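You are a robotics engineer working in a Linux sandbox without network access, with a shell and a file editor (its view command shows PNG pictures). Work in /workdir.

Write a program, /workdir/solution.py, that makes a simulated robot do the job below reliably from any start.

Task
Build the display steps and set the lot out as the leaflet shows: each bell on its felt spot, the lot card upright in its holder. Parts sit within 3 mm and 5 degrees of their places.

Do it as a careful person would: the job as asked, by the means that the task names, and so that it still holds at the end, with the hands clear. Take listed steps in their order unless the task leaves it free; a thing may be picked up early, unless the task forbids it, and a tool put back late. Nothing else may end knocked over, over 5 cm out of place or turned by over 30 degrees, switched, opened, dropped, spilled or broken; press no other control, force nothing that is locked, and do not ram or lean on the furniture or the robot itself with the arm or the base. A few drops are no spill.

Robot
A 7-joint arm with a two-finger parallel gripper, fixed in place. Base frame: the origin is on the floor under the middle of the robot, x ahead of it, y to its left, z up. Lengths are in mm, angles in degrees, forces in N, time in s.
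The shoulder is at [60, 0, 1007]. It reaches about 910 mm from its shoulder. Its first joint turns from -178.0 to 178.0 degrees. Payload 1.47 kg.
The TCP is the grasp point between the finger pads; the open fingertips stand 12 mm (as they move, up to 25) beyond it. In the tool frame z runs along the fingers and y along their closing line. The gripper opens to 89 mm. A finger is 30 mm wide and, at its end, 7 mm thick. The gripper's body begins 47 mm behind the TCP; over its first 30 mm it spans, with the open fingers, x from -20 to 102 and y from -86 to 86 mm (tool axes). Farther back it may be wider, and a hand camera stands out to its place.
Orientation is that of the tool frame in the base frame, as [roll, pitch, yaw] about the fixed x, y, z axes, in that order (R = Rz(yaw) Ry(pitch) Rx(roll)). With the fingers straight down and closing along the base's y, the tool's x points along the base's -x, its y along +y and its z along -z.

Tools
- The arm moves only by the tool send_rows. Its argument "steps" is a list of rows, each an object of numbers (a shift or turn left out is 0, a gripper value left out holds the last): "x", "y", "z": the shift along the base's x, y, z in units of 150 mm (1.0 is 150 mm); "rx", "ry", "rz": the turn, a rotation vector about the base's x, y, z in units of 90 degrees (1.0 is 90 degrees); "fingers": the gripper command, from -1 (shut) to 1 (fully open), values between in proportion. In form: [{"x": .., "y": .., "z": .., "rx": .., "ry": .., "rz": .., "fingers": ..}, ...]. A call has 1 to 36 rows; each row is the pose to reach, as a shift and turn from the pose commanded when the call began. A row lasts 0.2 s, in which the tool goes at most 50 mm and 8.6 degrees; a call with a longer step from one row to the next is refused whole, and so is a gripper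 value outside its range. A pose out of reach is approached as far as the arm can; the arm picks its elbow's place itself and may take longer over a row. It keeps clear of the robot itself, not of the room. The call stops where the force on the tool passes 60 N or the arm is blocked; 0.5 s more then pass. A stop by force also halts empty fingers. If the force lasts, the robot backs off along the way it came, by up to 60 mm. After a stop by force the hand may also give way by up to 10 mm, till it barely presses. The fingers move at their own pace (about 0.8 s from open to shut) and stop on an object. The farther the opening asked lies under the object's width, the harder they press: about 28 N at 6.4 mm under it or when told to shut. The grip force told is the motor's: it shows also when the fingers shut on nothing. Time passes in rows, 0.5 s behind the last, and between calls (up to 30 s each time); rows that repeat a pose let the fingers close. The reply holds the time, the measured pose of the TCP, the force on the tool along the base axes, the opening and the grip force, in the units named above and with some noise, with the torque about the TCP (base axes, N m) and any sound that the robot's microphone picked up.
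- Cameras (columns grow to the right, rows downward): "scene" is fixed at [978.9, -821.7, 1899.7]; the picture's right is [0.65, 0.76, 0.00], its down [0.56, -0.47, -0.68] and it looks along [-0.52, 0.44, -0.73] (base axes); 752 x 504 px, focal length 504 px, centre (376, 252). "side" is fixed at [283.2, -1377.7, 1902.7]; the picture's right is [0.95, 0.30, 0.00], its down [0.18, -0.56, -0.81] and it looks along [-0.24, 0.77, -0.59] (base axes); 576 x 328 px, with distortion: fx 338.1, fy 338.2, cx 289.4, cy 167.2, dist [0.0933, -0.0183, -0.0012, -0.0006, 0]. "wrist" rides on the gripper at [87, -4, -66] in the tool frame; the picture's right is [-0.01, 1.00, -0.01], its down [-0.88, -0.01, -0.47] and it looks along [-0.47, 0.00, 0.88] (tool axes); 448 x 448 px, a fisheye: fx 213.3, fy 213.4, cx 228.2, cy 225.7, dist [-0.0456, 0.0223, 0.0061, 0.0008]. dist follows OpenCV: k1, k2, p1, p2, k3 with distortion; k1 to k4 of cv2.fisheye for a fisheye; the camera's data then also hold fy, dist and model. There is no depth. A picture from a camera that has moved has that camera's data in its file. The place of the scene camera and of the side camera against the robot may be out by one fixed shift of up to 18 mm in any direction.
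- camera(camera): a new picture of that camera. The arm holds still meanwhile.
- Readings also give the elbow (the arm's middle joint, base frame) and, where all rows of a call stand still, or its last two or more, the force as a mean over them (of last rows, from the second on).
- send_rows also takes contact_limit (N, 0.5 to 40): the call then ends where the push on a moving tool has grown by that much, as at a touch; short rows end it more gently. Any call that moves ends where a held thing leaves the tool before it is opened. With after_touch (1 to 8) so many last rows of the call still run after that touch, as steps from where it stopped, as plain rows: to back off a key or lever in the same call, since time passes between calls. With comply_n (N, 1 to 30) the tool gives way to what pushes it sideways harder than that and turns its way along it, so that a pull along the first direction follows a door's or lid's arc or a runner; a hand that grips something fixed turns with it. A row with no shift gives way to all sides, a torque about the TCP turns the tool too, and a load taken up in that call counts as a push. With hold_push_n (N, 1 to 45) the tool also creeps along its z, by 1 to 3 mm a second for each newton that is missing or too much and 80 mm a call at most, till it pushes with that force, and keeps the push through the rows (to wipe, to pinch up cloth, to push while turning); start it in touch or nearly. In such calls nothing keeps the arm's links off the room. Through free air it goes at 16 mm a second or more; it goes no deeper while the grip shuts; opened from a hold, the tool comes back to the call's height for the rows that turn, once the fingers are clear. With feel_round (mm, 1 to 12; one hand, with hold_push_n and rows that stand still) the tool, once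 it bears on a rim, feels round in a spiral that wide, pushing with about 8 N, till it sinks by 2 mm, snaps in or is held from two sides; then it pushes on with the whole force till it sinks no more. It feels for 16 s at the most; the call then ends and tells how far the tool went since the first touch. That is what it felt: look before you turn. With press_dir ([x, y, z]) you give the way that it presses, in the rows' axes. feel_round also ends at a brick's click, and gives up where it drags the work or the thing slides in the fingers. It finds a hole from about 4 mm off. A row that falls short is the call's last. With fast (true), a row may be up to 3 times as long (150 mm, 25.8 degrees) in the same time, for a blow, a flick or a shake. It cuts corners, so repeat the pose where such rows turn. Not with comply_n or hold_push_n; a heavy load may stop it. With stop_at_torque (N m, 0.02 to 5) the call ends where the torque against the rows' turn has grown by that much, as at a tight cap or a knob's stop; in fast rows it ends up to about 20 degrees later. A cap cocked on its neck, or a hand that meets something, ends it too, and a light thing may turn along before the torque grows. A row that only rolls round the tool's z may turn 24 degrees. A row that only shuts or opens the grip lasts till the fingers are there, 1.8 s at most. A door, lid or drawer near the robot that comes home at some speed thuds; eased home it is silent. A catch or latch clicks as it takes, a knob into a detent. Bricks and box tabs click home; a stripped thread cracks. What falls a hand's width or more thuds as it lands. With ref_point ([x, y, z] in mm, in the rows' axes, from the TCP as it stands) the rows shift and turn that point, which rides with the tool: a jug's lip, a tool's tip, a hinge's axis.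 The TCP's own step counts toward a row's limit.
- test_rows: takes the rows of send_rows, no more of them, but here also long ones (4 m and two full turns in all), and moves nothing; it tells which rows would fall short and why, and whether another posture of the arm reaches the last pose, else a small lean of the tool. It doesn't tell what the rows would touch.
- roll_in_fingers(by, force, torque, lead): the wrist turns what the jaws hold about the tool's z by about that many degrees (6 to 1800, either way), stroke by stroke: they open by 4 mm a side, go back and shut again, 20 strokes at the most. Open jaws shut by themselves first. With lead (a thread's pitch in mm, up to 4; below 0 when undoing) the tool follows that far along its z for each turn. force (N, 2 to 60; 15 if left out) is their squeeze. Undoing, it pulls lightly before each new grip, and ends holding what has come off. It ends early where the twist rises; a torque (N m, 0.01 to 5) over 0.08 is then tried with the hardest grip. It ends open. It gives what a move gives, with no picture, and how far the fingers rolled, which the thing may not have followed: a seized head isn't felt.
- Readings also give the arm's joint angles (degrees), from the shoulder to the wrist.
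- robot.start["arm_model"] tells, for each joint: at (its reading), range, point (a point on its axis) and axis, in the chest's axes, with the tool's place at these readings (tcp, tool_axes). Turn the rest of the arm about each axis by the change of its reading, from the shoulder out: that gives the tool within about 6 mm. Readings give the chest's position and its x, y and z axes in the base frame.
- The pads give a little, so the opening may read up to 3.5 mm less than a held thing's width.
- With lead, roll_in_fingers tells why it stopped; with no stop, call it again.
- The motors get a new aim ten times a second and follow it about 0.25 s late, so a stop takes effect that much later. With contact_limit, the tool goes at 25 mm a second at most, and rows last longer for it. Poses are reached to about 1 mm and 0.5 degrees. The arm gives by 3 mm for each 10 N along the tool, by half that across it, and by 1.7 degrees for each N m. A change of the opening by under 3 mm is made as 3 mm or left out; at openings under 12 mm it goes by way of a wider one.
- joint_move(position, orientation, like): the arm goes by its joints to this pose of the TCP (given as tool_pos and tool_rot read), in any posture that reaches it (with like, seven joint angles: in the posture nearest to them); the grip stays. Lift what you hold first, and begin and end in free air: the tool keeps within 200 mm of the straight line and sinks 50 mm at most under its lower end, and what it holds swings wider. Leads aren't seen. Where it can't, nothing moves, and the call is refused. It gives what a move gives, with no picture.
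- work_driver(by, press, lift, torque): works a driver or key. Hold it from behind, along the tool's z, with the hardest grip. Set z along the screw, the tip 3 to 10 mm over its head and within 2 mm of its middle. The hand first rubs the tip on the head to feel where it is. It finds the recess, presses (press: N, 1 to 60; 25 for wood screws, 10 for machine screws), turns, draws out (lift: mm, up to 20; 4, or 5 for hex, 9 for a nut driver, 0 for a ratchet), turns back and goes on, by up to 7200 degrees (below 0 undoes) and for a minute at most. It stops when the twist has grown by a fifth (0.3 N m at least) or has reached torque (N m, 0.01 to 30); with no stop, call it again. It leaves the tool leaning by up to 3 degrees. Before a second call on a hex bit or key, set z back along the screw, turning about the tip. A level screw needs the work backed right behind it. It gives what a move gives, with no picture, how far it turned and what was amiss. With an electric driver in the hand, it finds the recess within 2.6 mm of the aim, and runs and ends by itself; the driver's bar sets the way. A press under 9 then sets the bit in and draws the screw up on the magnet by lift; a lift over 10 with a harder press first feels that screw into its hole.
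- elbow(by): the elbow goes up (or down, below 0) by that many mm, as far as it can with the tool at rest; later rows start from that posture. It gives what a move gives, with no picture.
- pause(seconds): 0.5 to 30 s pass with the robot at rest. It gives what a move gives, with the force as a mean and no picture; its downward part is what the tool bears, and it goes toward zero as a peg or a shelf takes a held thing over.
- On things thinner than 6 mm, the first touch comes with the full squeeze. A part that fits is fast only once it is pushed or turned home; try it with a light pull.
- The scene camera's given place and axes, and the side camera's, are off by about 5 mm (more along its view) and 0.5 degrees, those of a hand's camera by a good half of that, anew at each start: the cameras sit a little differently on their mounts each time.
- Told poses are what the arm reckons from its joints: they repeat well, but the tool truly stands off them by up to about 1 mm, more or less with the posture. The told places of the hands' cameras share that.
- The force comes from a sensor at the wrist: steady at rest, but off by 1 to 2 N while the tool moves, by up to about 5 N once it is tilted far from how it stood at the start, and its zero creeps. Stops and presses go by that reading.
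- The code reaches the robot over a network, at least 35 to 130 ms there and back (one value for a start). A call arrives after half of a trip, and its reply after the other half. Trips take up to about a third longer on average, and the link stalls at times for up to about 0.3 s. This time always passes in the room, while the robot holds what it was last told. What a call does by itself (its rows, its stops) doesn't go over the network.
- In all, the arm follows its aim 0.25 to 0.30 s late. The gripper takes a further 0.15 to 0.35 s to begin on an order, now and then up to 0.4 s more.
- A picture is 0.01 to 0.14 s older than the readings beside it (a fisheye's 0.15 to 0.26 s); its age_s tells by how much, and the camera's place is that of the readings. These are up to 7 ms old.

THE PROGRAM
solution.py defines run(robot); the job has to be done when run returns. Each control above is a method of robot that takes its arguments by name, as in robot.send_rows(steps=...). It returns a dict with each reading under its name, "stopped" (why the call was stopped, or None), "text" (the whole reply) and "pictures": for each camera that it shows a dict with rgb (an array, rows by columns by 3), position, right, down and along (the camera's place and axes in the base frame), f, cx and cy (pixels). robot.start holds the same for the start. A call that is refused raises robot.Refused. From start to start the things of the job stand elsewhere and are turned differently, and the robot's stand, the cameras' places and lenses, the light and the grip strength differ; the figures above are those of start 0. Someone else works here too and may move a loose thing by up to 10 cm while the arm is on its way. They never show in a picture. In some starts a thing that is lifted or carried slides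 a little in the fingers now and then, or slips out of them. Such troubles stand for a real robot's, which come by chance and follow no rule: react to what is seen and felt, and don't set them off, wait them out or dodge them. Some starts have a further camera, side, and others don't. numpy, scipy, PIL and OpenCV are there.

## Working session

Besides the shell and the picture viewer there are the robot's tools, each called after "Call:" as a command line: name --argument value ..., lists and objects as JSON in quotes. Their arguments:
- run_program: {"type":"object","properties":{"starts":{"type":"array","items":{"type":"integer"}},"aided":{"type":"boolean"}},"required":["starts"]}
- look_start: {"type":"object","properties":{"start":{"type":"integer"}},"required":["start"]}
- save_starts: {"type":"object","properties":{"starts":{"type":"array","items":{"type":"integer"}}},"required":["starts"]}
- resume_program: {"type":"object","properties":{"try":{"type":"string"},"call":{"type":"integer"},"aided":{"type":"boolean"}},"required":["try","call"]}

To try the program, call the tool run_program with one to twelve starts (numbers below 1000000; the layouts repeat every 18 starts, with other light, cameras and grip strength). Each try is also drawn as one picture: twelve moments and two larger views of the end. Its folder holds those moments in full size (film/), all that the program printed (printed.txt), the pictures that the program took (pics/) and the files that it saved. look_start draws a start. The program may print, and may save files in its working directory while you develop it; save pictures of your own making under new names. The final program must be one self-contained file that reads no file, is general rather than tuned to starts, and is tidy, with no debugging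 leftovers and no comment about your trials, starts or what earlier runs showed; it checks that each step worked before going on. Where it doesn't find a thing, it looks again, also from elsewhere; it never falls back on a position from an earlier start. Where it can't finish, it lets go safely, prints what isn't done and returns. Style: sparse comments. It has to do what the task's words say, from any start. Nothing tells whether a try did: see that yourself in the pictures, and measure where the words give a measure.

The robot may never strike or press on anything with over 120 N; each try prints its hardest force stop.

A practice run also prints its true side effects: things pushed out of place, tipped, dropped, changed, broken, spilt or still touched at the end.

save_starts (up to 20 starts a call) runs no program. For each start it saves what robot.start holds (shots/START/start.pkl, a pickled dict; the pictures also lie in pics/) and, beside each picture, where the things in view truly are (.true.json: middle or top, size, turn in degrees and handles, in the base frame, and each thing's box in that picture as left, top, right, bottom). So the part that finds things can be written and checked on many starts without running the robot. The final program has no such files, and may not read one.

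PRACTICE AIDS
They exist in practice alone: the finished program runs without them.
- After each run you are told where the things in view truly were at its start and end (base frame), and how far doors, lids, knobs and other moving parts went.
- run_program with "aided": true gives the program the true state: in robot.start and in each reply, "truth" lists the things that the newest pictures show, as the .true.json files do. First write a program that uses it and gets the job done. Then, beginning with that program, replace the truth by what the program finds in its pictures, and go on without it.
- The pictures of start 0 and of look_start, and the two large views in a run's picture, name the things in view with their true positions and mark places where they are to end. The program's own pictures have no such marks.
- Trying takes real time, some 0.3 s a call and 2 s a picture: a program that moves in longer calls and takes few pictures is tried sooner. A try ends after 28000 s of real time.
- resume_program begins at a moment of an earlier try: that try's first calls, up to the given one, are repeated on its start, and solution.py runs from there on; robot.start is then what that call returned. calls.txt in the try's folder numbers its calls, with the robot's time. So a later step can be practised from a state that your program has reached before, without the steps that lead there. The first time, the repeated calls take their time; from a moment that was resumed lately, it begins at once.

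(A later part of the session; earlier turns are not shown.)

```bash
cd /workdir; head -62 runs/006_start0/printed.txt | grep -v -e chest -e elbow
```

```text
jump [505. 211. 900.] -> [505.4, 211.4, 899.6] [-180.0, 0.1, 30.3] [24.7, 8.7, 0.7, 117.9, -0.1, 53.5, -4.8] None 3.9
[0. 0. 0.] [0. 0. 0.] err [ 0.4  0.2 -0.1] [-0.05  0.09  0.2 ] [0.0, 0.3, 0.1] 4.8 None
[0. 0. 0.] [0. 0. 0.] err [ 0.4  0.2 -0.1] [-0.05  0.09  0.2 ] [0.0, 0.1, 0.1] 5.6 None
[0. 0. 0.] [0. 0. 0.] err [ 0.4  0.2 -0.1] [-0.05  0.09  0.2 ] [0.2, 0.3, -0.2] 6.4 None
[0.3 0.  0. ] [0. 0. 0.] err [ 0.1  0.2 -0.1] [-0.05  0.09  0.2 ] [0.2, 0.2, -0.2] 7.2 None
[0.3 0.  0. ] [0. 0. 0.] err [-0.2  0.2 -0.1] [-0.05  0.09  0.2 ] [0.0, 0.0, 0.0] 8.0 None
[0.3 0.  0. ] [0. 0. 0.] err [-0.5  0.2 -0.1] [-0.05  0.09  0.2 ] [0.1, 0.2, -0.1] 8.8 None
[0.3 0.  0. ] [0. 0. 0.] err [-0.  -0.6 -0.3] [-0.05  0.09  0.1 ] [-0.1, 0.0, 0.0] 9.6 None
[-0.3  0.   0. ] [0. 0. 0.] err [ 0.2 -0.3 -0.3] [-0.05  0.09  0.2 ] [0.1, -0.1, 0.0] 10.4 None
[-0.3  0.   0. ] [0. 0. 0.] err [ 0.5 -0.4 -0.3] [-0.05  0.09  0.2 ] [-0.2, 0.0, -0.1] 11.2 None
[-0.3  0.   0. ] [0. 0. 0.] err [ 0.1  0.4 -0.2] [-0.05  0.09  0.2 ] [0.3, 0.1, 0.5] 12.0 None
[-0.3  0.   0. ] [0. 0. 0.] err [ 0.5  0.3 -0.1] [-0.05  0.09  0.2 ] [0.3, 0.3, 0.2] 12.8 None
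[0.  0.3 0. ] [0. 0. 0.] err [ 0.5  0.  -0.2] [-0.05  0.09  0.2 ] [0.2, 0.1, 0.1] 13.6 None
[0.  0.3 0. ] [0. 0. 0.] err [ 0.5 -0.3 -0.2] [-0.05  0.09  0.2 ] [-0.1, 0.0, 0.2] 14.4 None
[0.  0.3 0. ] [0. 0. 0.] err [ 0.5 -0.6 -0.2] [-0.05  0.09  0.2 ] [0.1, 0.0, 0.3] 15.2 None
[ 0.  -0.3  0. ] [0. 0. 0.] err [ 0.5 -0.3 -0.2] [-0.05  0.09  0.2 ] [0.4, 0.2, 0.3] 16.0 None
[ 0.  -0.3  0. ] [0. 0. 0.] err [ 0.5  0.  -0.2] [-0.05  0.09  0.2 ] [0.2, -0.1, 0.2] 16.8 None
[ 0.  -0.3  0. ] [0. 0. 0.] err [ 0.5  0.3 -0.1] [-0.05  0.09  0.2 ] [-0.1, 0.0, 0.2] 17.6 None
[0. 0. 0.] [0.  0.  0.2] err [ 0.5  0.3 -0.2] [-0.05  0.09  0.  ] [-0.2, 0.0, 0.3] 18.4 None
[0. 0. 0.] [0.  0.  0.2] err [ 0.5  0.3 -0.2] [-0.05  0.09 -0.2 ] [0.1, -0.2, 0.3] 19.2 None
[0. 0. 0.] [0.  0.  0.2] err [-0.5 -0.6 -0.2] [-0.05  0.09  0.1 ] [-0.2, -0.3, -0.1] 20.0 None
[ 0.  0. -3.] [0. 0. 0.] err [-0.1  0.   0.1] [-0.05  0.09  0.1 ] [-0.3, -0.3, -0.1] 20.8 None
[ 0.  0. -3.] [0. 0. 0.] err [-0.1 -0.1  0.1] [-0.05  0.09  0.1 ] [-0.2, -0.2, 0.4] 21.6 None
[ 0.  0. -3.] [0. 0. 0.] err [ 0.2 -0.3  0. ] [-0.05  0.09  0.1 ] [-0.1, -0.3, 0.1] 22.4 None
[ 0.  0. -3.] [0. 0. 0.] err [ 0.2 -0.2 -0.1] [-0.05  0.09  0.1 ] [0.0, -0.4, 0.0] 23.2 None
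[  0.   0. -10.] [0. 0. 0.] err [ 0.4 -0.3  0.1] [-0.05  0.09  0.1 ] [0.1, -0.3, 0.1] 24.8 None
[  0.   0. -10.] [0. 0. 0.] err [ 0.2  0.  -0.3] [-0.05  0.09  0.1 ] [0.2, -0.2, 0.2] 26.4 None
[  0.   0. -10.] [0. 0. 0.] err [ 0.1 -0.3  0.1] [-0.05  0.09  0.1 ] [-0.1, -0.3, 0.1] 28.0 None
[  0.   0. -10.] [0. 0. 0.] err [ 0.3 -0.2 -0.1] [0.04 0.14 0.1 ] [0.0, -0.1, 0.3] 29.3 None
[  0.   0. -10.] [0. 0. 0.] err [ 0.  -0.3 -0.6] [0.04 0.14 0.1 ] [-0.2, 0.3, 0.2] 30.5 None
[  0.   0. -10.] [0. 0. 0.] err [-0.2  0.6 -0.1] [0.04 0.14 0.1 ] [0.1, -0.2, -0.1] 31.7 None
grip 0 0.0 22.6 33.9
[  0.   0. -70.] [0. 0. 0.] err [ 0.   0.4 21.2] [0.04 0.14 0.1 ] [-0.2, -0.2, 0.4] 37.7 stopped in row 16: the force on the tool changed by as much as was asked; the commanded pose now lies on the row's line, as far along as the tool got
time_s: 37.7
tool_pos: [505.0, 211.4, 779.2]
tool_rot: [-179.9, 0.1, 30.7]
contact_force: [-0.2, -0.2, 0.4]
wrist_torque: [0.03, -0.03, 0.0]
grip_width: 0.0
finger_force: 22.0
joint angles: [24.3, 21.4, 1.1, 123.3, -0.6, 35.4, -5.0]
joints allow a turn about the tool's z of: [220.0, -210.0]
stopped in row 16: the force on the tool changed by as much as was asked; the commanded pose now lies on the row's line, as far along as the tool got
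[0. 0. 0.] [0. 0. 0.] err [ 0.  -0.1  0. ] [0. 0. 0.] [-0.8, -0.4, 1.5] 38.5 None
[0. 0. 0.] [0. 0. 0.] err [0.1 0.  0. ] [0. 0. 0.] [-0.2, -0.1, 0.4] 39.3 None
[0. 0. 1.] [0. 0. 0.] err [-0.1 -0.1 -0.4] [0. 0. 0.] [-0.1, -0.5, 0.5] 40.5 None
[0. 0. 1.] [0. 0. 0.] err [ 0.  -0.1 -0.3] [0. 0. 0.] [-0.2, -0.2, 0.2] 41.7 None
[0. 0. 1.] [0. 0. 0.] err [ 0.4 -0.1 -0.2] [0. 0. 0.] [-0.2, 0.0, -0.2] 42.9 None
[0. 0. 1.] [0. 0. 0.] err [ 0.2 -0.2 -0.2] [0. 0. 0.] [-0.2, 0.2, -0.4] 44.1 None
[0. 0. 1.] [0. 0. 0.] err [ 0.1 -0.1 -0.3] [0. 0. 0.] [-0.1, 0.0, -0.1] 45.3 None
[0. 0. 1.] [0. 0. 0.] err [ 0.1 -0.1 -0.2] [0. 0. 0.] [-0.3, -0.1, -0.2] 46.5 None
[ 0.  0. 10.] [0. 0. 0.] err [-0.2 -0.3 -1. ] [0. 0. 0.] [-0.1, 0.2, -0.1] 47.3 None
[  0.   0. -18.] [0. 0. 0.] err [ 0.2 -0.5  1.8] [0. 0. 0.] [0.0, 0.1, 0.0] 54.5 stopped in row 33: the force on the tool changed by as much as was asked; the commanded pose now lies on the row's line, as far along as the tool got
time_s: 54.5
tool_pos: [505.2, 210.9, 779.0]
tool_rot: [-179.9, 0.1, 30.7]
contact_force: [0.0, 0.1, 0.0]
wrist_torque: [-0.02, 0.0, 0.0]
grip_width: 0.0
```

```bash
cd /workdir; mkdir -p src; cat > src/10_base.py <<'E'
"""Builds the display steps and sets out the bells and the lot card as the leaflet shows."""
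import itertools

import cv2
import numpy as np
from scipy import fft, ndimage
from scipy.optimize import linear_sum_assignment
from scipy.spatial.transform import Rotation

X, Y, Z = np.eye(3)


class Trouble(Exception):
    """A step did not work out."""


# ---------------------------------------------------------------- geometry

def unit(v):
    return v / (np.linalg.norm(v, axis=-1, keepdims=True) + 1e-12)


def wrap(angle):
    return (angle + 180) % 360 - 180


def azimuth(v):
    return float(np.degrees(np.arctan2(v[1], v[0])))


def heading(angle):
    return np.array([np.cos(np.radians(angle)), np.sin(np.radians(angle)), 0])


def turn(vector):
    return Rotation.from_rotvec(vector, degrees=True).as_matrix()


def turn_of(matrix):
    return Rotation.from_matrix(matrix).as_rotvec(degrees=True)


def angle_between(a, b):
    return float(np.degrees(np.arccos(np.clip(unit(a) @ unit(b), -1, 1))))


def downward(camera_side, lean=0):
    """Fingers down with the camera toward an azimuth; lean swings the fingertips that way."""
    return turn(Z * camera_side) @ np.diag([1.0, -1, -1]) @ turn(Y * lean)


class Pose:
    def __init__(self, p=(0, 0, 0), R=None):
        self.p = np.array(p, float)
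        self.R = np.eye(3) if R is None else np.array(R, float)

    def __matmul__(self, other):
        return Pose(self(other.p), self.R @ other.R)

    def __call__(self, points):
        return np.asarray(points, float) @ self.R.T + self.p

    def __add__(self, shift):
        return Pose(self.p + shift, self.R)

    @property
    def inv(self):
        return Pose(-self.p @ self.R, self.R.T)

    @property
    def yaw(self):
        return azimuth(self.R[:, 0])

    @property
    def tilt(self):
        return angle_between(self.R[:, 2], Z)


E
cat > src/20_arm.py <<'E'
# ---------------------------------------------------------------- arm

OPEN = 89.0


def fingertip(width):
    """How far the fingertips stand beyond the TCP at an opening; they swing on 55 mm links."""
    return np.sqrt(55 ** 2 - (width / 2 - 9) ** 2) - 30.3


class Kinematics:
    def __init__(self, start):
        model = start["arm_model"]
        chest = np.array(start["chest position"])
        self.zero = np.array(model["at"])
        self.limits = np.array(model["range"])
        self.points = np.array(model["point"]) + chest
        self.axes = unit(np.array(model["axis"]))
        self.tool = Pose(model["tcp"] + chest, turn(turn_of(np.array(model["tool_axes"]).T)))
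        self.shoulder = self.points[0]

    def forward(self, joints):
        link, points, axes = Pose(), [], []
        for point, axis, R in zip(self.points, self.axes, turn(self.axes * (joints - self.zero)[:, None])):
            points.append(link(point))
            axes.append(link.R @ axis)
            link = link @ Pose(point - R @ point, R)
        return link @ self.tool, np.array(points), np.array(axes)

    def bearing(self, point):
        return azimuth(point - self.shoulder)

    def solve(self, pose, swing=0.0):
        """Elbow-up joint angles for a pose with the third joint at swing, or None."""
        bearing = self.bearing(pose.p)
        roll = wrap(bearing - azimuth(pose.R[:, 1]) - 90)
        joints = np.array([bearing - swing / 2, 25, swing, 100, 0, 55, roll])
        free = [0, 1, 3, 4, 5, 6]
        for _ in range(25):
            tool, points, axes = self.forward(joints)
            error = np.r_[(pose.p - tool.p) / 300, np.radians(turn_of(pose.R @ tool.R.T))]
            if np.abs(error).max() < 1e-3:
                joints = wrap(joints)
                inside = np.all(np.abs(joints - self.limits.mean(1)) < np.ptp(self.limits, axis=1) / 2 - 10)
                return joints if inside and joints[3] > 36 and joints[5] > 8 else None
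            jacobian = np.vstack([np.cross(axes, tool.p - points).T / 300, axes.T])[:, free]
            step = np.linalg.solve(jacobian.T @ jacobian + 1e-3 * np.eye(6), jacobian.T @ error)
            joints[free] += np.degrees(step) * min(1, 0.4 / np.abs(step).max())
        return None

    def posture(self, *poses):
        """Joint angles for the first pose, in a posture that leads on through the others."""
        for swing in (0, 25, -25, 50, -50):
            path = list(itertools.takewhile(lambda q: q is not None, (self.solve(p, swing) for p in poses)))
            if len(path) == len(poses) and np.ptp(path, axis=0).max() < 100:
                return path[0]
        return None


class Arm:
    def __init__(self, robot):
        self.robot = robot
        self.kin = Kinematics(robot.start)
        self.read(robot.start)
        self.aim = self.pose

    def read(self, reply):
        self.reply = reply
        self.pose = Pose(reply["tool_pos"], Rotation.from_euler("xyz", reply["tool_rot"], degrees=True).as_matrix())
        self.force = np.array(reply["contact_force"])
        self.width = reply["grip_width"]
        self.joints = np.array(reply["joint angles"])

    def send(self, poses, **options):
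        """Runs through poses, one a row. False if the call ended early."""
        for first in range(0, len(poses), 36):
            batch = poses[first:first + 36]
            rows = [np.r_[(p.p - self.aim.p) / 150, turn_of(p.R @ self.aim.R.T) / 90] for p in batch]
            steps = [dict(zip(("x", "y", "z", "rx", "ry", "rz"), row.tolist())) for row in rows]
            self.read(self.robot.send_rows(steps=steps, **options))
            if self.reply["stopped"] or "out of reach" in self.reply["text"]:
                self.aim = self.pose
                return False
            self.aim = batch[-1]
        return True

    def move(self, *goals, step=30.0, **options):
        """Goes in straight lines, by step mm a row."""
        poses, last = [], self.aim
        for goal in goals:
            shift, spin = goal.p - last.p, turn_of(goal.R @ last.R.T)
            count = int(max(np.linalg.norm(shift) / step, np.linalg.norm(spin) / 7)) + 1
            poses += [Pose(last.p + shift * k, turn(spin * k) @ last.R) for k in np.arange(1, count + 1) / count]
            last = goal
        return self.send(poses, **options)

    def swing(self, goal, *then):
        """Goes by the joints through free air, into a posture that also serves the poses to come."""
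        joints = self.kin.posture(goal, *then)
        if joints is None:
            raise Trouble("a pose is out of reach")
        angles = Rotation.from_matrix(goal.R).as_euler("xyz", degrees=True)
        self.read(self.robot.joint_move(position=goal.p.tolist(), orientation=angles.tolist(), like=joints.tolist()))
        self.aim = self.pose if self.reply["stopped"] else goal
        if self.reply["stopped"]:
            raise Trouble("the arm was stopped on its way")

    def grip(self, width):
        self.read(self.robot.send_rows(steps=[{"fingers": float(np.clip(2 * width / OPEN - 1, -1, 1))}]))

    def rest(self):
        self.read(self.robot.pause(seconds=0.5))


E
cat src/10_base.py src/20_arm.py > solution.py; cat >> solution.py <<'E'
def run(robot):
    import pickle
    a=Arm(robot); k=a.kin
    T=robot.start['truth']; out={'truth':T,'views':[]}
    w=robot.start['pictures']['wrist']
    mount=a.pose.inv@Pose(w['position'],np.c_[w['right'],w['down'],w['along']])
    def shot(tag,p,az,lean):
        R=downward(az,lean); g=Pose(np.array(p)-R@mount.p,R)
        for i in range(20):
            if k.posture(g) is not None: break
            g=g+heading(k.bearing(g.p))*(-15 if np.hypot(*g.p[:2])>600 else 15)
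        try: a.swing(g)
        except Exception as e: print(tag,e); return
        a.rest(); o=robot.camera(camera='wrist')
        out['views'].append(dict(tag=tag,pic=o['pictures']['wrist'],reply={x:y for x,y in a.reply.items() if x not in('pictures','truth')},truth=o.get('truth'),keys=list(o)))
    for b in (0,30,60): shot('over',k.shoulder+heading(b)*500+Z*190,b,25)
    get=lambda n:np.array([t['centre'] for t in T if n in t['name']])
    B=get('board')[0]; b=k.bearing(B)
    for az,lean,off,h in ((0,20,0,230),(-120,0,80,200),(-80,35,-30,200),(0,-15,110,170),(80,35,-30,200),(120,0,80,200),(0,0,60,150)):
        shot('board',B+heading(b+az)*off+Z*h,b+az,lean)
    shot('leaf',B+heading(b+10)*100+Z*270,b+150,-15)
    C=get('cheek').mean(0); C[2]=B[2]; L=get('bell').mean(0); L[2]=B[2]; c=k.bearing(C)
    for d,s in ((-90,70),(-90,-70),(10,0)): shot('cheek',C+heading(c)*d+heading(c+90)*s+Z*270,c,22)
    c=k.bearing(L)
    for d,s in ((10,0),(-50,70),(-50,-70)): shot('bell',L+heading(c)*d+heading(c+90)*s+Z*230,c,22)
    shot('over2',B+Z*350,b,20)
    L=get('tread').mean(0); c=k.bearing(L)
    for d,s in ((-10,-90),(120,-60),(120,60),(0,20)): shot('tread',L+heading(c)*d+heading(c+90)*s+Z*210,c,20)
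    pickle.dump(out,open('data.pkl','wb'))
E
```

```text
(no output)
```

Call:
run_program --starts '[0,1,2,3,4,5,6,7,8,10,11,13]' --aided true

```text
start 0: the program ran to its end; ended at 75 s after 66 calls; force stops 0; side effects: none; picture: runs/007_start0/film.png
truly, at the start (base frame, mm): display board middle [505.0, 211.0, 752.0], turned -148.0 degrees; stepped cheek middle [794.0, 41.0, 803.0], turned -150.0 degrees; stepped cheek middle [835.0, 64.0, 803.0], turned -150.0 degrees; slotted brace middle [315.0, 554.0, 769.0], turned 130.0 degrees; display tread middle [160.0, 430.0, 757.0], turned 130.0 degrees; display tread middle [210.0, 480.0, 757.0], turned 129.0 degrees; display tread middle [270.0, 523.0, 757.0], turned 130.0 degrees; brass knob bell middle [654.0, -15.0, 767.0], turned 107.0 degrees; nickel knob bell middle [623.0, 27.0, 767.0], turned 78.0 degrees; copper knob bell middle [683.0, -66.0, 767.0], turned -21.0 degrees; blue enamel bell middle [726.0, -37.0, 776.0], turned 97.0 degrees; red enamel bell middle [755.0, 38.0, 776.0], turned -73.0 degrees; green enamel bell middle [672.0, 33.0, 776.0], turned -34.0 degrees; tall nickel bell middle [700.0, -128.0, 786.0], turned 88.0 degrees; tall copper bell middle [783.0, -91.0, 786.0], turned 37.0 degrees; tall brass bell middle [705.0, 86.0, 786.0], turned 81.0 degrees
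truly, at the end (base frame, mm): display board middle [505.0, 211.0, 752.0], turned -148.0 degrees; stepped cheek middle [794.0, 41.0, 803.0], turned -150.0 degrees; stepped cheek middle [835.0, 64.0, 803.0], turned -150.0 degrees; slotted brace middle [315.0, 554.0, 769.0], turned 130.0 degrees; display tread middle [160.0, 430.0, 757.0], turned 130.0 degrees; display tread middle [210.0, 480.0, 757.0], turned 129.0 degrees; display tread middle [270.0, 523.0, 757.0], turned 130.0 degrees; brass knob bell middle [654.0, -15.0, 767.0], turned 107.0 degrees; nickel knob bell middle [623.0, 27.0, 767.0], turned 78.0 degrees; copper knob bell middle [683.0, -66.0, 767.0], turned -21.0 degrees; blue enamel bell middle [726.0, -37.0, 776.0], turned 97.0 degrees; red enamel bell middle [755.0, 38.0, 776.0], turned -73.0 degrees; green enamel bell middle [672.0, 33.0, 776.0], turned -34.0 degrees; tall nickel bell middle [700.0, -128.0, 786.0], turned 88.0 degrees; tall copper bell middle [783.0, -91.0, 786.0], turned 37.0 degrees; tall brass bell middle [705.0, 86.0, 786.0], turned 81.0 degrees

start 1: the program ran to its end; ended at 75 s after 66 calls; force stops 0; side effects: none; picture: runs/007_start1/film.png
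truly, at the start (base frame, mm): display board middle [581.0, 91.0, 758.0], turned -68.0 degrees; stepped cheek middle [784.0, -128.0, 808.0], turned -156.0 degrees; stepped cheek middle [825.0, -109.0, 808.0], turned -156.0 degrees; slotted brace middle [465.0, 473.0, 775.0], turned 136.0 degrees; display tread middle [336.0, 340.0, 763.0], turned 137.0 degrees; display tread middle [376.0, 387.0, 763.0], turned 136.0 degrees; display tread middle [425.0, 438.0, 763.0], turned 133.0 degrees; brass knob bell middle [711.0, -200.0, 772.0], turned 66.0 degrees; nickel knob bell middle [605.0, -97.0, 772.0], turned 69.0 degrees; copper knob bell middle [668.0, -227.0, 772.0], turned -33.0 degrees; blue enamel bell middle [731.0, -141.0, 781.0], turned 35.0 degrees; red enamel bell middle [626.0, -149.0, 781.0], turned 137.0 degrees; green enamel bell middle [667.0, -126.0, 781.0], turned -34.0 degrees; tall nickel bell middle [705.0, -43.0, 791.0], turned -51.0 degrees; tall copper bell middle [698.0, -263.0, 791.0], turned 54.0 degrees; tall brass bell middle [785.0, -245.0, 791.0], turned -123.0 degrees
truly, at the end (base frame, mm): display board middle [581.0, 91.0, 758.0], turned -68.0 degrees; stepped cheek middle [784.0, -128.0, 808.0], turned -156.0 degrees; stepped cheek middle [825.0, -109.0, 808.0], turned -156.0 degrees; slotted brace middle [465.0, 473.0, 775.0], turned 136.0 degrees; display tread middle [336.0, 340.0, 763.0], turned 137.0 degrees; display tread middle [376.0, 387.0, 763.0], turned 136.0 degrees; display tread middle [425.0, 438.0, 763.0], turned 133.0 degrees; brass knob bell middle [711.0, -200.0, 772.0], turned 66.0 degrees; nickel knob bell middle [605.0, -97.0, 772.0], turned 69.0 degrees; copper knob bell middle [668.0, -227.0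, 772.0], turned -33.0 degrees; blue enamel bell middle [731.0, -141.0, 781.0], turned 35.0 degrees; red enamel bell middle [626.0, -149.0, 781.0], turned 137.0 degrees; green enamel bell middle [667.0, -126.0, 781.0], turned -34.0 degrees; tall nickel bell middle [705.0, -43.0, 791.0], turned -51.0 degrees; tall copper bell middle [698.0, -263.0, 791.0], turned 54.0 degrees; tall brass bell middle [785.0, -245.0, 791.0], turned -123.0 degrees

start 2: the program ran to its end; ended at 78 s after 66 calls; force stops 0; side effects: none; picture: runs/007_start2/film.png
truly, at the start (base frame, mm): display board middle [529.0, 221.0, 761.0], turned 170.0 degrees; stepped cheek middle [764.0, -40.0, 811.0], turned -148.0 degrees; stepped cheek middle [803.0, -16.0, 811.0], turned -148.0 degrees; slotted brace middle [380.0, 529.0, 778.0], turned 138.0 degrees; display tread middle [246.0, 387.0, 766.0], turned 138.0 degrees; display tread middle [293.0, 440.0, 766.0], turned 139.0 degrees; display tread middle [340.0, 492.0, 766.0], turned 138.0 degrees; brass knob bell middle [765.0, -124.0, 775.0], turned 47.0 degrees; nickel knob bell middle [591.0, -69.0, 775.0], turned -140.0 degrees; copper knob bell middle [676.0, -208.0, 775.0], turned 74.0 degrees; blue enamel bell middle [663.0, -51.0, 784.0], turned 74.0 degrees; red enamel bell middle [670.0, 8.0, 784.0], turned 75.0 degrees; green enamel bell middle [652.0, -160.0, 784.0], turned -101.0 degrees; tall nickel bell middle [752.0, -175.0, 795.0], turned 48.0 degrees; tall copper bell middle [700.0, -148.0, 795.0], turned 31.0 degrees; tall brass bell middle [716.0, -35.0, 795.0], turned -139.0 degrees
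truly, at the end (base frame, mm): display board middle [529.0, 221.0, 761.0], turned 170.0 degrees; stepped cheek middle [764.0, -40.0, 811.0], turned -148.0 degrees; stepped cheek middle [803.0, -16.0, 811.0], turned -148.0 degrees; slotted brace middle [380.0, 529.0, 778.0], turned 138.0 degrees; display tread middle [246.0, 387.0, 766.0], turned 138.0 degrees; display tread middle [293.0, 440.0, 766.0], turned 139.0 degrees; display tread middle [340.0, 492.0, 766.0], turned 138.0 degrees; brass knob bell middle [765.0, -124.0, 775.0], turned 47.0 degrees; nickel knob bell middle [591.0, -69.0, 775.0], turned -140.0 degrees; copper knob bell middle [676.0, -208.0, 775.0], turned 74.0 degrees; blue enamel bell middle [663.0, -51.0, 784.0], turned 74.0 degrees; red enamel bell middle [670.0, 8.0, 784.0], turned 75.0 degrees; green enamel bell middle [652.0, -160.0, 784.0], turned -101.0 degrees; tall nickel bell middle [752.0, -175.0, 795.0], turned 48.0 degrees; tall copper bell middle [700.0, -148.0, 795.0], turned 31.0 degrees; tall brass bell middle [716.0, -35.0, 795.0], turned -139.0 degrees

start 3: the program ran to its end; ended at 75 s after 66 calls; force stops 0; side effects: none; picture: runs/007_start3/film.png
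truly, at the start (base frame, mm): display board middle [456.0, 367.0, 753.0], turned -97.0 degrees; stepped cheek middle [723.0, 209.0, 801.0], turned -133.0 degrees; stepped cheek middle [754.0, 241.0, 801.0], turned -133.0 degrees; slotted brace middle [245.0, 627.0, 769.0], turned 137.0 degrees; display tread middle [113.0, 491.0, 758.0], turned 137.0 degrees; display tread middle [160.0, 541.0, 758.0], turned 137.0 degrees; display tread middle [208.0, 583.0, 758.0], turned 137.0 degrees; brass knob bell middle [694.0, 35.0, 767.0], turned -34.0 degrees; nickel knob bell middle [563.0, 141.0, 767.0], turned 7.0 degrees; copper knob bell middle [651.0, 75.0, 767.0], turned -160.0 degrees; blue enamel bell middle [679.0, 116.0, 775.0], turned 90.0 degrees; red enamel bell middle [610.0, 108.0, 775.0], turned -38.0 degrees; green enamel bell middle [758.0, 92.0, 775.0], turned -131.0 degrees; tall nickel bell middle [614.0, 169.0, 785.0], turned -115.0 degrees; tall copper bell middle [670.0, 175.0, 785.0], turned -174.0 degrees; tall brass bell middle [633.0, 226.0, 785.0], turned 36.0 degrees
truly, at the end (base frame, mm): display board middle [456.0, 367.0, 753.0], turned -97.0 degrees; stepped cheek middle [723.0, 209.0, 801.0], turned -133.0 degrees; stepped cheek middle [754.0, 241.0, 801.0], turned -133.0 degrees; slotted brace middle [245.0, 627.0, 769.0], turned 137.0 degrees; display tread middle [113.0, 491.0, 758.0], turned 137.0 degrees; display tread middle [160.0, 541.0, 758.0], turned 137.0 degrees; display tread middle [208.0, 583.0, 758.0], turned 137.0 degrees; brass knob bell middle [694.0, 35.0, 767.0], turned -34.0 degrees; nickel knob bell middle [563.0, 141.0, 767.0], turned 7.0 degrees; copper knob bell middle [651.0, 75.0, 767.0], turned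 -160.0 degrees; blue enamel bell middle [679.0, 116.0, 775.0], turned 90.0 degrees; red enamel bell middle [610.0, 108.0, 775.0], turned -38.0 degrees; green enamel bell middle [758.0, 92.0, 775.0], turned -131.0 degrees; tall nickel bell middle [614.0, 169.0, 785.0], turned -115.0 degrees; tall copper bell middle [670.0, 175.0, 785.0], turned -174.0 degrees; tall brass bell middle [633.0, 226.0, 785.0], turned 36.0 degrees

start 4: the program ran to its end; ended at 77 s after 66 calls; force stops 0; side effects: none; picture: runs/007_start4/film.png
truly, at the start (base frame, mm): display board middle [486.0, 148.0, 751.0], turned 59.0 degrees; stepped cheek middle [684.0, -59.0, 801.0], turned -135.0 degrees; stepped cheek middle [716.0, -27.0, 801.0], turned -135.0 degrees; slotted brace middle [417.0, 472.0, 768.0], turned 122.0 degrees; display tread middle [250.0, 373.0, 756.0], turned 122.0 degrees; display tread middle [310.0, 410.0, 756.0], turned 122.0 degrees; display tread middle [373.0, 457.0, 756.0], turned 119.0 degrees; brass knob bell middle [517.0, -121.0, 765.0], turned 22.0 degrees; nickel knob bell middle [586.0, -109.0, 765.0], turned 70.0 degrees; copper knob bell middle [621.0, -230.0, 765.0], turned -62.0 degrees; blue enamel bell middle [663.0, -162.0, 775.0], turned 172.0 degrees; red enamel bell middle [569.0, -34.0, 775.0], turned 156.0 degrees; green enamel bell middle [559.0, -144.0, 775.0], turned 43.0 degrees; tall nickel bell middle [728.0, -164.0, 785.0], turned 131.0 degrees; tall copper bell middle [669.0, -111.0, 785.0], turned -166.0 degrees; tall brass bell middle [601.0, -175.0, 785.0], turned -60.0 degrees
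truly, at the end (base frame, mm): display board middle [486.0, 148.0, 751.0], turned 59.0 degrees; stepped cheek middle [684.0, -59.0, 801.0], turned -135.0 degrees; stepped cheek middle [716.0, -27.0, 801.0], turned -135.0 degrees; slotted brace middle [417.0, 472.0, 768.0], turned 122.0 degrees; display tread middle [250.0, 373.0, 756.0], turned 122.0 degrees; display tread middle [310.0, 410.0, 756.0], turned 122.0 degrees; display tread middle [373.0, 457.0, 756.0], turned 119.0 degrees; brass knob bell middle [517.0, -121.0, 765.0], turned 22.0 degrees; nickel knob bell middle [586.0, -109.0, 765.0], turned 70.0 degrees; copper knob bell middle [621.0, -230.0, 765.0], turned -62.0 degrees; blue enamel bell middle [663.0, -162.0, 775.0], turned 172.0 degrees; red enamel bell middle [569.0, -34.0, 775.0], turned 156.0 degrees; green enamel bell middle [559.0, -144.0, 775.0], turned 43.0 degrees; tall nickel bell middle [728.0, -164.0, 785.0], turned 131.0 degrees; tall copper bell middle [669.0, -111.0, 785.0], turned -166.0 degrees; tall brass bell middle [601.0, -175.0, 785.0], turned -60.0 degrees

start 5: the program ran to its end; ended at 78 s after 66 calls; force stops 0; side effects: none; picture: runs/007_start5/film.png
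truly, at the start (base frame, mm): display board middle [477.0, 245.0, 747.0], turned 123.0 degrees; stepped cheek middle [701.0, 19.0, 799.0], turned -132.0 degrees; stepped cheek middle [733.0, 55.0, 799.0], turned -132.0 degrees; slotted brace middle [300.0, 594.0, 764.0], turned 137.0 degrees; display tread middle [159.0, 450.0, 752.0], turned -39.0 degrees; display tread middle [209.0, 503.0, 752.0], turned 137.0 degrees; display tread middle [259.0, 557.0, 752.0], turned 137.0 degrees; brass knob bell middle [715.0, -49.0, 762.0], turned 114.0 degrees; nickel knob bell middle [674.0, -78.0, 762.0], turned -128.0 degrees; copper knob bell middle [605.0, 41.0, 762.0], turned 30.0 degrees; blue enamel bell middle [589.0, -7.0, 771.0], turned -153.0 degrees; red enamel bell middle [522.0, -50.0, 771.0], turned 103.0 degrees; green enamel bell middle [756.0, -78.0, 771.0], turned 25.0 degrees; tall nickel bell middle [646.0, -157.0, 781.0], turned -77.0 degrees; tall copper bell middle [566.0, -70.0, 781.0], turned 124.0 degrees; tall brass bell middle [656.0, 0.0, 781.0], turned -153.0 degrees
truly, at the end (base frame, mm): display board middle [477.0, 245.0, 747.0], turned 123.0 degrees; stepped cheek middle [701.0, 19.0, 799.0], turned -132.0 degrees; stepped cheek middle [733.0, 55.0, 799.0], turned -132.0 degrees; slotted brace middle [300.0, 594.0, 764.0], turned 137.0 degrees; display tread middle [159.0, 450.0, 752.0], turned -39.0 degrees; display tread middle [209.0, 503.0, 752.0], turned 137.0 degrees; display tread middle [259.0, 557.0, 752.0], turned 137.0 degrees; brass knob bell middle [715.0, -49.0, 762.0], turned 114.0 degrees; nickel knob bell middle [674.0, -78.0, 762.0], turned -128.0 degrees; copper knob bell middle [605.0, 41.0, 762.0], turned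 30.0 degrees; blue enamel bell middle [589.0, -7.0, 771.0], turned -153.0 degrees; red enamel bell middle [522.0, -50.0, 771.0], turned 103.0 degrees; green enamel bell middle [756.0, -78.0, 771.0], turned 25.0 degrees; tall nickel bell middle [646.0, -157.0, 781.0], turned -77.0 degrees; tall copper bell middle [566.0, -70.0, 781.0], turned 124.0 degrees; tall brass bell middle [656.0, 0.0, 781.0], turned -153.0 degrees

start 6: the program ran to its end; ended at 76 s after 66 calls; force stops 0; side effects: none; picture: runs/007_start6/film.png
truly, at the start (base frame, mm): display board middle [373.0, 304.0, 745.0], turned 11.0 degrees; stepped cheek middle [672.0, 220.0, 794.0], turned -121.0 degrees; stepped cheek middle [695.0, 259.0, 794.0], turned -121.0 degrees; slotted brace middle [179.0, 654.0, 761.0], turned 147.0 degrees; display tread middle [70.0, 497.0, 750.0], turned 142.0 degrees; display tread middle [108.0, 555.0, 750.0], turned 147.0 degrees; display tread middle [141.0, 608.0, 750.0], turned 147.0 degrees; brass knob bell middle [517.0, 126.0, 759.0], turned -140.0 degrees; nickel knob bell middle [660.0, 39.0, 759.0], turned 3.0 degrees; copper knob bell middle [681.0, 95.0, 759.0], turned -119.0 degrees; blue enamel bell middle [560.0, 104.0, 768.0], turned 63.0 degrees; red enamel bell middle [587.0, 171.0, 768.0], turned -92.0 degrees; green enamel bell middle [729.0, 148.0, 768.0], turned -94.0 degrees; tall nickel bell middle [614.0, 68.0, 778.0], turned 68.0 degrees; tall copper bell middle [637.0, 186.0, 778.0], turned -153.0 degrees; tall brass bell middle [558.0, 236.0, 778.0], turned -128.0 degrees
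truly, at the end (base frame, mm): display board middle [373.0, 304.0, 745.0], turned 11.0 degrees; stepped cheek middle [672.0, 220.0, 794.0], turned -121.0 degrees; stepped cheek middle [695.0, 259.0, 794.0], turned -121.0 degrees; slotted brace middle [179.0, 654.0, 761.0], turned 147.0 degrees; display tread middle [70.0, 497.0, 750.0], turned 142.0 degrees; display tread middle [108.0, 555.0, 750.0], turned 147.0 degrees; display tread middle [141.0, 608.0, 750.0], turned 147.0 degrees; brass knob bell middle [517.0, 126.0, 759.0], turned -140.0 degrees; nickel knob bell middle [660.0, 39.0, 759.0], turned 3.0 degrees; copper knob bell middle [681.0, 95.0, 759.0], turned -119.0 degrees; blue enamel bell middle [560.0, 104.0, 768.0], turned 63.0 degrees; red enamel bell middle [587.0, 171.0, 768.0], turned -92.0 degrees; green enamel bell middle [729.0, 148.0, 768.0], turned -94.0 degrees; tall nickel bell middle [614.0, 68.0, 778.0], turned 68.0 degrees; tall copper bell middle [637.0, 186.0, 778.0], turned -153.0 degrees; tall brass bell middle [558.0, 236.0, 778.0], turned -128.0 degrees

start 7: the program ran to its end; ended at 78 s after 66 calls; force stops 0; side effects: none; picture: runs/007_start7/film.png
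truly, at the start (base frame, mm): display board middle [477.0, 209.0, 761.0], turned 29.0 degrees; stepped cheek middle [749.0, -4.0, 809.0], turned -140.0 degrees; stepped cheek middle [783.0, 24.0, 809.0], turned -140.0 degrees; slotted brace middle [385.0, 548.0, 777.0], turned 136.0 degrees; display tread middle [263.0, 388.0, 766.0], turned 141.0 degrees; display tread middle [298.0, 448.0, 766.0], turned 138.0 degrees; display tread middle [344.0, 498.0, 766.0], turned 138.0 degrees; brass knob bell middle [567.0, -14.0, 775.0], turned -68.0 degrees; nickel knob bell middle [613.0, -82.0, 775.0], turned 4.0 degrees; copper knob bell middle [652.0, -32.0, 775.0], turned -67.0 degrees; blue enamel bell middle [690.0, -179.0, 783.0], turned -72.0 degrees; red enamel bell middle [639.0, -121.0, 783.0], turned -18.0 degrees; green enamel bell middle [728.0, -155.0, 783.0], turned 61.0 degrees; tall nickel bell middle [630.0, 32.0, 793.0], turned -10.0 degrees; tall copper bell middle [749.0, -104.0, 793.0], turned -139.0 degrees; tall brass bell middle [699.0, -100.0, 793.0], turned -127.0 degrees
truly, at the end (base frame, mm): display board middle [477.0, 209.0, 761.0], turned 29.0 degrees; stepped cheek middle [749.0, -4.0, 809.0], turned -140.0 degrees; stepped cheek middle [783.0, 24.0, 809.0], turned -140.0 degrees; slotted brace middle [385.0, 548.0, 777.0], turned 136.0 degrees; display tread middle [263.0, 388.0, 766.0], turned 141.0 degrees; display tread middle [298.0, 448.0, 766.0], turned 138.0 degrees; display tread middle [344.0, 498.0, 766.0], turned 138.0 degrees; brass knob bell middle [567.0, -14.0, 775.0], turned -68.0 degrees; nickel knob bell middle [613.0, -82.0, 775.0], turned 4.0 degrees; copper knob bell middle [652.0, -32.0, 775.0], turned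 -67.0 degrees; blue enamel bell middle [690.0, -179.0, 783.0], turned -72.0 degrees; red enamel bell middle [639.0, -121.0, 783.0], turned -18.0 degrees; green enamel bell middle [728.0, -155.0, 783.0], turned 61.0 degrees; tall nickel bell middle [630.0, 32.0, 793.0], turned -10.0 degrees; tall copper bell middle [749.0, -104.0, 793.0], turned -139.0 degrees; tall brass bell middle [699.0, -100.0, 793.0], turned -127.0 degrees

start 8: the program ran to its end; ended at 73 s after 66 calls; force stops 0; side effects: none; picture: runs/007_start8/film.png
truly, at the start (base frame, mm): display board middle [516.0, 159.0, 751.0], turned 36.0 degrees; stepped cheek middle [774.0, -37.0, 803.0], turned -127.0 degrees; stepped cheek middle [803.0, 1.0, 803.0], turned 53.0 degrees; slotted brace middle [447.0, 517.0, 768.0], turned 133.0 degrees; display tread middle [296.0, 381.0, 756.0], turned 133.0 degrees; display tread middle [349.0, 432.0, 756.0], turned 136.0 degrees; display tread middle [415.0, 471.0, 756.0], turned 138.0 degrees; brass knob bell middle [654.0, -79.0, 766.0], turned -17.0 degrees; nickel knob bell middle [694.0, -175.0, 766.0], turned -154.0 degrees; copper knob bell middle [754.0, -169.0, 766.0], turned -77.0 degrees; blue enamel bell middle [621.0, -116.0, 775.0], turned -19.0 degrees; red enamel bell middle [802.0, -178.0, 775.0], turned -11.0 degrees; green enamel bell middle [657.0, -144.0, 775.0], turned -53.0 degrees; tall nickel bell middle [669.0, -12.0, 786.0], turned -137.0 degrees; tall copper bell middle [752.0, -225.0, 786.0], turned 55.0 degrees; tall brass bell middle [753.0, -89.0, 786.0], turned -65.0 degrees
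truly, at the end (base frame, mm): display board middle [516.0, 159.0, 751.0], turned 36.0 degrees; stepped cheek middle [774.0, -37.0, 803.0], turned -127.0 degrees; stepped cheek middle [803.0, 1.0, 803.0], turned 53.0 degrees; slotted brace middle [447.0, 517.0, 768.0], turned 133.0 degrees; display tread middle [296.0, 381.0, 756.0], turned 133.0 degrees; display tread middle [349.0, 432.0, 756.0], turned 136.0 degrees; display tread middle [415.0, 471.0, 756.0], turned 138.0 degrees; brass knob bell middle [654.0, -79.0, 766.0], turned -17.0 degrees; nickel knob bell middle [694.0, -175.0, 766.0], turned -154.0 degrees; copper knob bell middle [754.0, -169.0, 766.0], turned -77.0 degrees; blue enamel bell middle [621.0, -116.0, 775.0], turned -19.0 degrees; red enamel bell middle [802.0, -178.0, 775.0], turned -11.0 degrees; green enamel bell middle [657.0, -144.0, 775.0], turned -53.0 degrees; tall nickel bell middle [669.0, -12.0, 786.0], turned -137.0 degrees; tall copper bell middle [752.0, -225.0, 786.0], turned 55.0 degrees; tall brass bell middle [753.0, -89.0, 786.0], turned -65.0 degrees

start 10: the program ran to its end; ended at 78 s after 66 calls; force stops 0; side effects: none; picture: runs/007_start10/film.png
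truly, at the start (base frame, mm): display board middle [547.0, 83.0, 758.0], turned -170.0 degrees; stepped cheek middle [793.0, -125.0, 809.0], turned -153.0 degrees; stepped cheek middle [835.0, -103.0, 809.0], turned -153.0 degrees; slotted brace middle [513.0, 472.0, 775.0], turned 109.0 degrees; display tread middle [323.0, 411.0, 763.0], turned 109.0 degrees; display tread middle [387.0, 427.0, 763.0], turned 109.0 degrees; display tread middle [457.0, 453.0, 763.0], turned 110.0 degrees; brass knob bell middle [665.0, -218.0, 773.0], turned 124.0 degrees; nickel knob bell middle [715.0, -193.0, 773.0], turned -113.0 degrees; copper knob bell middle [639.0, -148.0, 773.0], turned 107.0 degrees; blue enamel bell middle [776.0, -222.0, 782.0], turned -94.0 degrees; red enamel bell middle [695.0, -121.0, 782.0], turned -134.0 degrees; green enamel bell middle [617.0, -88.0, 782.0], turned -90.0 degrees; tall nickel bell middle [709.0, -54.0, 792.0], turned 94.0 degrees; tall copper bell middle [759.0, -140.0, 792.0], turned -141.0 degrees; tall brass bell middle [699.0, -261.0, 792.0], turned -124.0 degrees
truly, at the end (base frame, mm): display board middle [547.0, 83.0, 758.0], turned -170.0 degrees; stepped cheek middle [793.0, -125.0, 809.0], turned -153.0 degrees; stepped cheek middle [835.0, -103.0, 809.0], turned -153.0 degrees; slotted brace middle [513.0, 472.0, 775.0], turned 109.0 degrees; display tread middle [323.0, 411.0, 763.0], turned 109.0 degrees; display tread middle [387.0, 427.0, 763.0], turned 109.0 degrees; display tread middle [457.0, 453.0, 763.0], turned 110.0 degrees; brass knob bell middle [665.0, -218.0, 773.0], turned 124.0 degrees; nickel knob bell middle [715.0, -193.0, 773.0], turned -113.0 degrees; copper knob bell middle [639.0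, -148.0, 773.0], turned 107.0 degrees; blue enamel bell middle [776.0, -222.0, 782.0], turned -94.0 degrees; red enamel bell middle [695.0, -121.0, 782.0], turned -134.0 degrees; green enamel bell middle [617.0, -88.0, 782.0], turned -90.0 degrees; tall nickel bell middle [709.0, -54.0, 792.0], turned 94.0 degrees; tall copper bell middle [759.0, -140.0, 792.0], turned -141.0 degrees; tall brass bell middle [699.0, -261.0, 792.0], turned -124.0 degrees

start 11: the program ran to its end; ended at 77 s after 66 calls; force stops 0; side effects: none; picture: runs/007_start11/film.png
truly, at the start (base frame, mm): display board middle [435.0, 352.0, 755.0], turned -23.0 degrees; stepped cheek middle [736.0, 273.0, 808.0], turned -123.0 degrees; stepped cheek middle [761.0, 313.0, 808.0], turned -123.0 degrees; slotted brace middle [241.0, 675.0, 773.0], turned 154.0 degrees; display tread middle [147.0, 495.0, 761.0], turned 157.0 degrees; display tread middle [179.0, 561.0, 761.0], turned 154.0 degrees; display tread middle [212.0, 627.0, 761.0], turned 154.0 degrees; brass knob bell middle [616.0, 154.0, 770.0], turned 133.0 degrees; nickel knob bell middle [687.0, 135.0, 770.0], turned 128.0 degrees; copper knob bell middle [620.0, 215.0, 770.0], turned -143.0 degrees; blue enamel bell middle [773.0, 194.0, 780.0], turned -139.0 degrees; red enamel bell middle [734.0, 83.0, 780.0], turned 61.0 degrees; green enamel bell middle [566.0, 184.0, 780.0], turned -154.0 degrees; tall nickel bell middle [632.0, 266.0, 790.0], turned 81.0 degrees; tall copper bell middle [701.0, 250.0, 790.0], turned 103.0 degrees; tall brass bell middle [713.0, 183.0, 790.0], turned 17.0 degrees
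truly, at the end (base frame, mm): display board middle [435.0, 352.0, 755.0], turned -23.0 degrees; stepped cheek middle [736.0, 273.0, 808.0], turned -123.0 degrees; stepped cheek middle [761.0, 313.0, 808.0], turned -123.0 degrees; slotted brace middle [241.0, 675.0, 773.0], turned 154.0 degrees; display tread middle [147.0, 495.0, 761.0], turned 157.0 degrees; display tread middle [179.0, 561.0, 761.0], turned 154.0 degrees; display tread middle [212.0, 627.0, 761.0], turned 154.0 degrees; brass knob bell middle [616.0, 154.0, 770.0], turned 133.0 degrees; nickel knob bell middle [687.0, 135.0, 770.0], turned 128.0 degrees; copper knob bell middle [620.0, 215.0, 770.0], turned -143.0 degrees; blue enamel bell middle [773.0, 194.0, 780.0], turned -139.0 degrees; red enamel bell middle [734.0, 83.0, 780.0], turned 61.0 degrees; green enamel bell middle [566.0, 184.0, 780.0], turned -154.0 degrees; tall nickel bell middle [632.0, 266.0, 790.0], turned 81.0 degrees; tall copper bell middle [701.0, 250.0, 790.0], turned 103.0 degrees; tall brass bell middle [713.0, 183.0, 790.0], turned 17.0 degrees

start 13: the program ran to its end; ended at 75 s after 66 calls; force stops 0; side effects: none; picture: runs/007_start13/film.png
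truly, at the start (base frame, mm): display board middle [532.0, 232.0, 758.0], turned -147.0 degrees; stepped cheek middle [783.0, 71.0, 809.0], turned -123.0 degrees; stepped cheek middle [809.0, 111.0, 809.0], turned -123.0 degrees; slotted brace middle [427.0, 616.0, 775.0], turned 127.0 degrees; display tread middle [265.0, 498.0, 763.0], turned 127.0 degrees; display tread middle [333.0, 533.0, 763.0], turned 127.0 degrees; display tread middle [384.0, 594.0, 763.0], turned 129.0 degrees; brass knob bell middle [637.0, -26.0, 773.0], turned -43.0 degrees; nickel knob bell middle [669.0, -58.0, 773.0], turned 22.0 degrees; copper knob bell middle [689.0, 27.0, 773.0], turned 38.0 degrees; blue enamel bell middle [728.0, -87.0, 782.0], turned -152.0 degrees; red enamel bell middle [784.0, -131.0, 782.0], turned 166.0 degrees; green enamel bell middle [773.0, -24.0, 782.0], turned -21.0 degrees; tall nickel bell middle [823.0, -27.0, 792.0], turned 163.0 degrees; tall copper bell middle [743.0, 43.0, 792.0], turned 86.0 degrees; tall brass bell middle [678.0, 82.0, 792.0], turned 10.0 degrees
truly, at the end (base frame, mm): display board middle [532.0, 232.0, 758.0], turned -147.0 degrees; stepped cheek middle [783.0, 71.0, 809.0], turned -123.0 degrees; stepped cheek middle [809.0, 111.0, 809.0], turned -123.0 degrees; slotted brace middle [427.0, 616.0, 775.0], turned 127.0 degrees; display tread middle [265.0, 498.0, 763.0], turned 127.0 degrees; display tread middle [333.0, 533.0, 763.0], turned 127.0 degrees; display tread middle [384.0, 594.0, 763.0], turned 129.0 degrees; brass knob bell middle [637.0, -26.0, 773.0], turned -43.0 degrees; nickel knob bell middle [669.0, -58.0, 773.0], turned 22.0 degrees; copper knob bell middle [689.0, 27.0, 773.0], turned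 38.0 degrees; blue enamel bell middle [728.0, -87.0, 782.0], turned -152.0 degrees; red enamel bell middle [784.0, -131.0, 782.0], turned 166.0 degrees; green enamel bell middle [773.0, -24.0, 782.0], turned -21.0 degrees; tall nickel bell middle [823.0, -27.0, 792.0], turned 163.0 degrees; tall copper bell middle [743.0, 43.0, 792.0], turned 86.0 degrees; tall brass bell middle [678.0, 82.0, 792.0], turned 10.0 degrees
```

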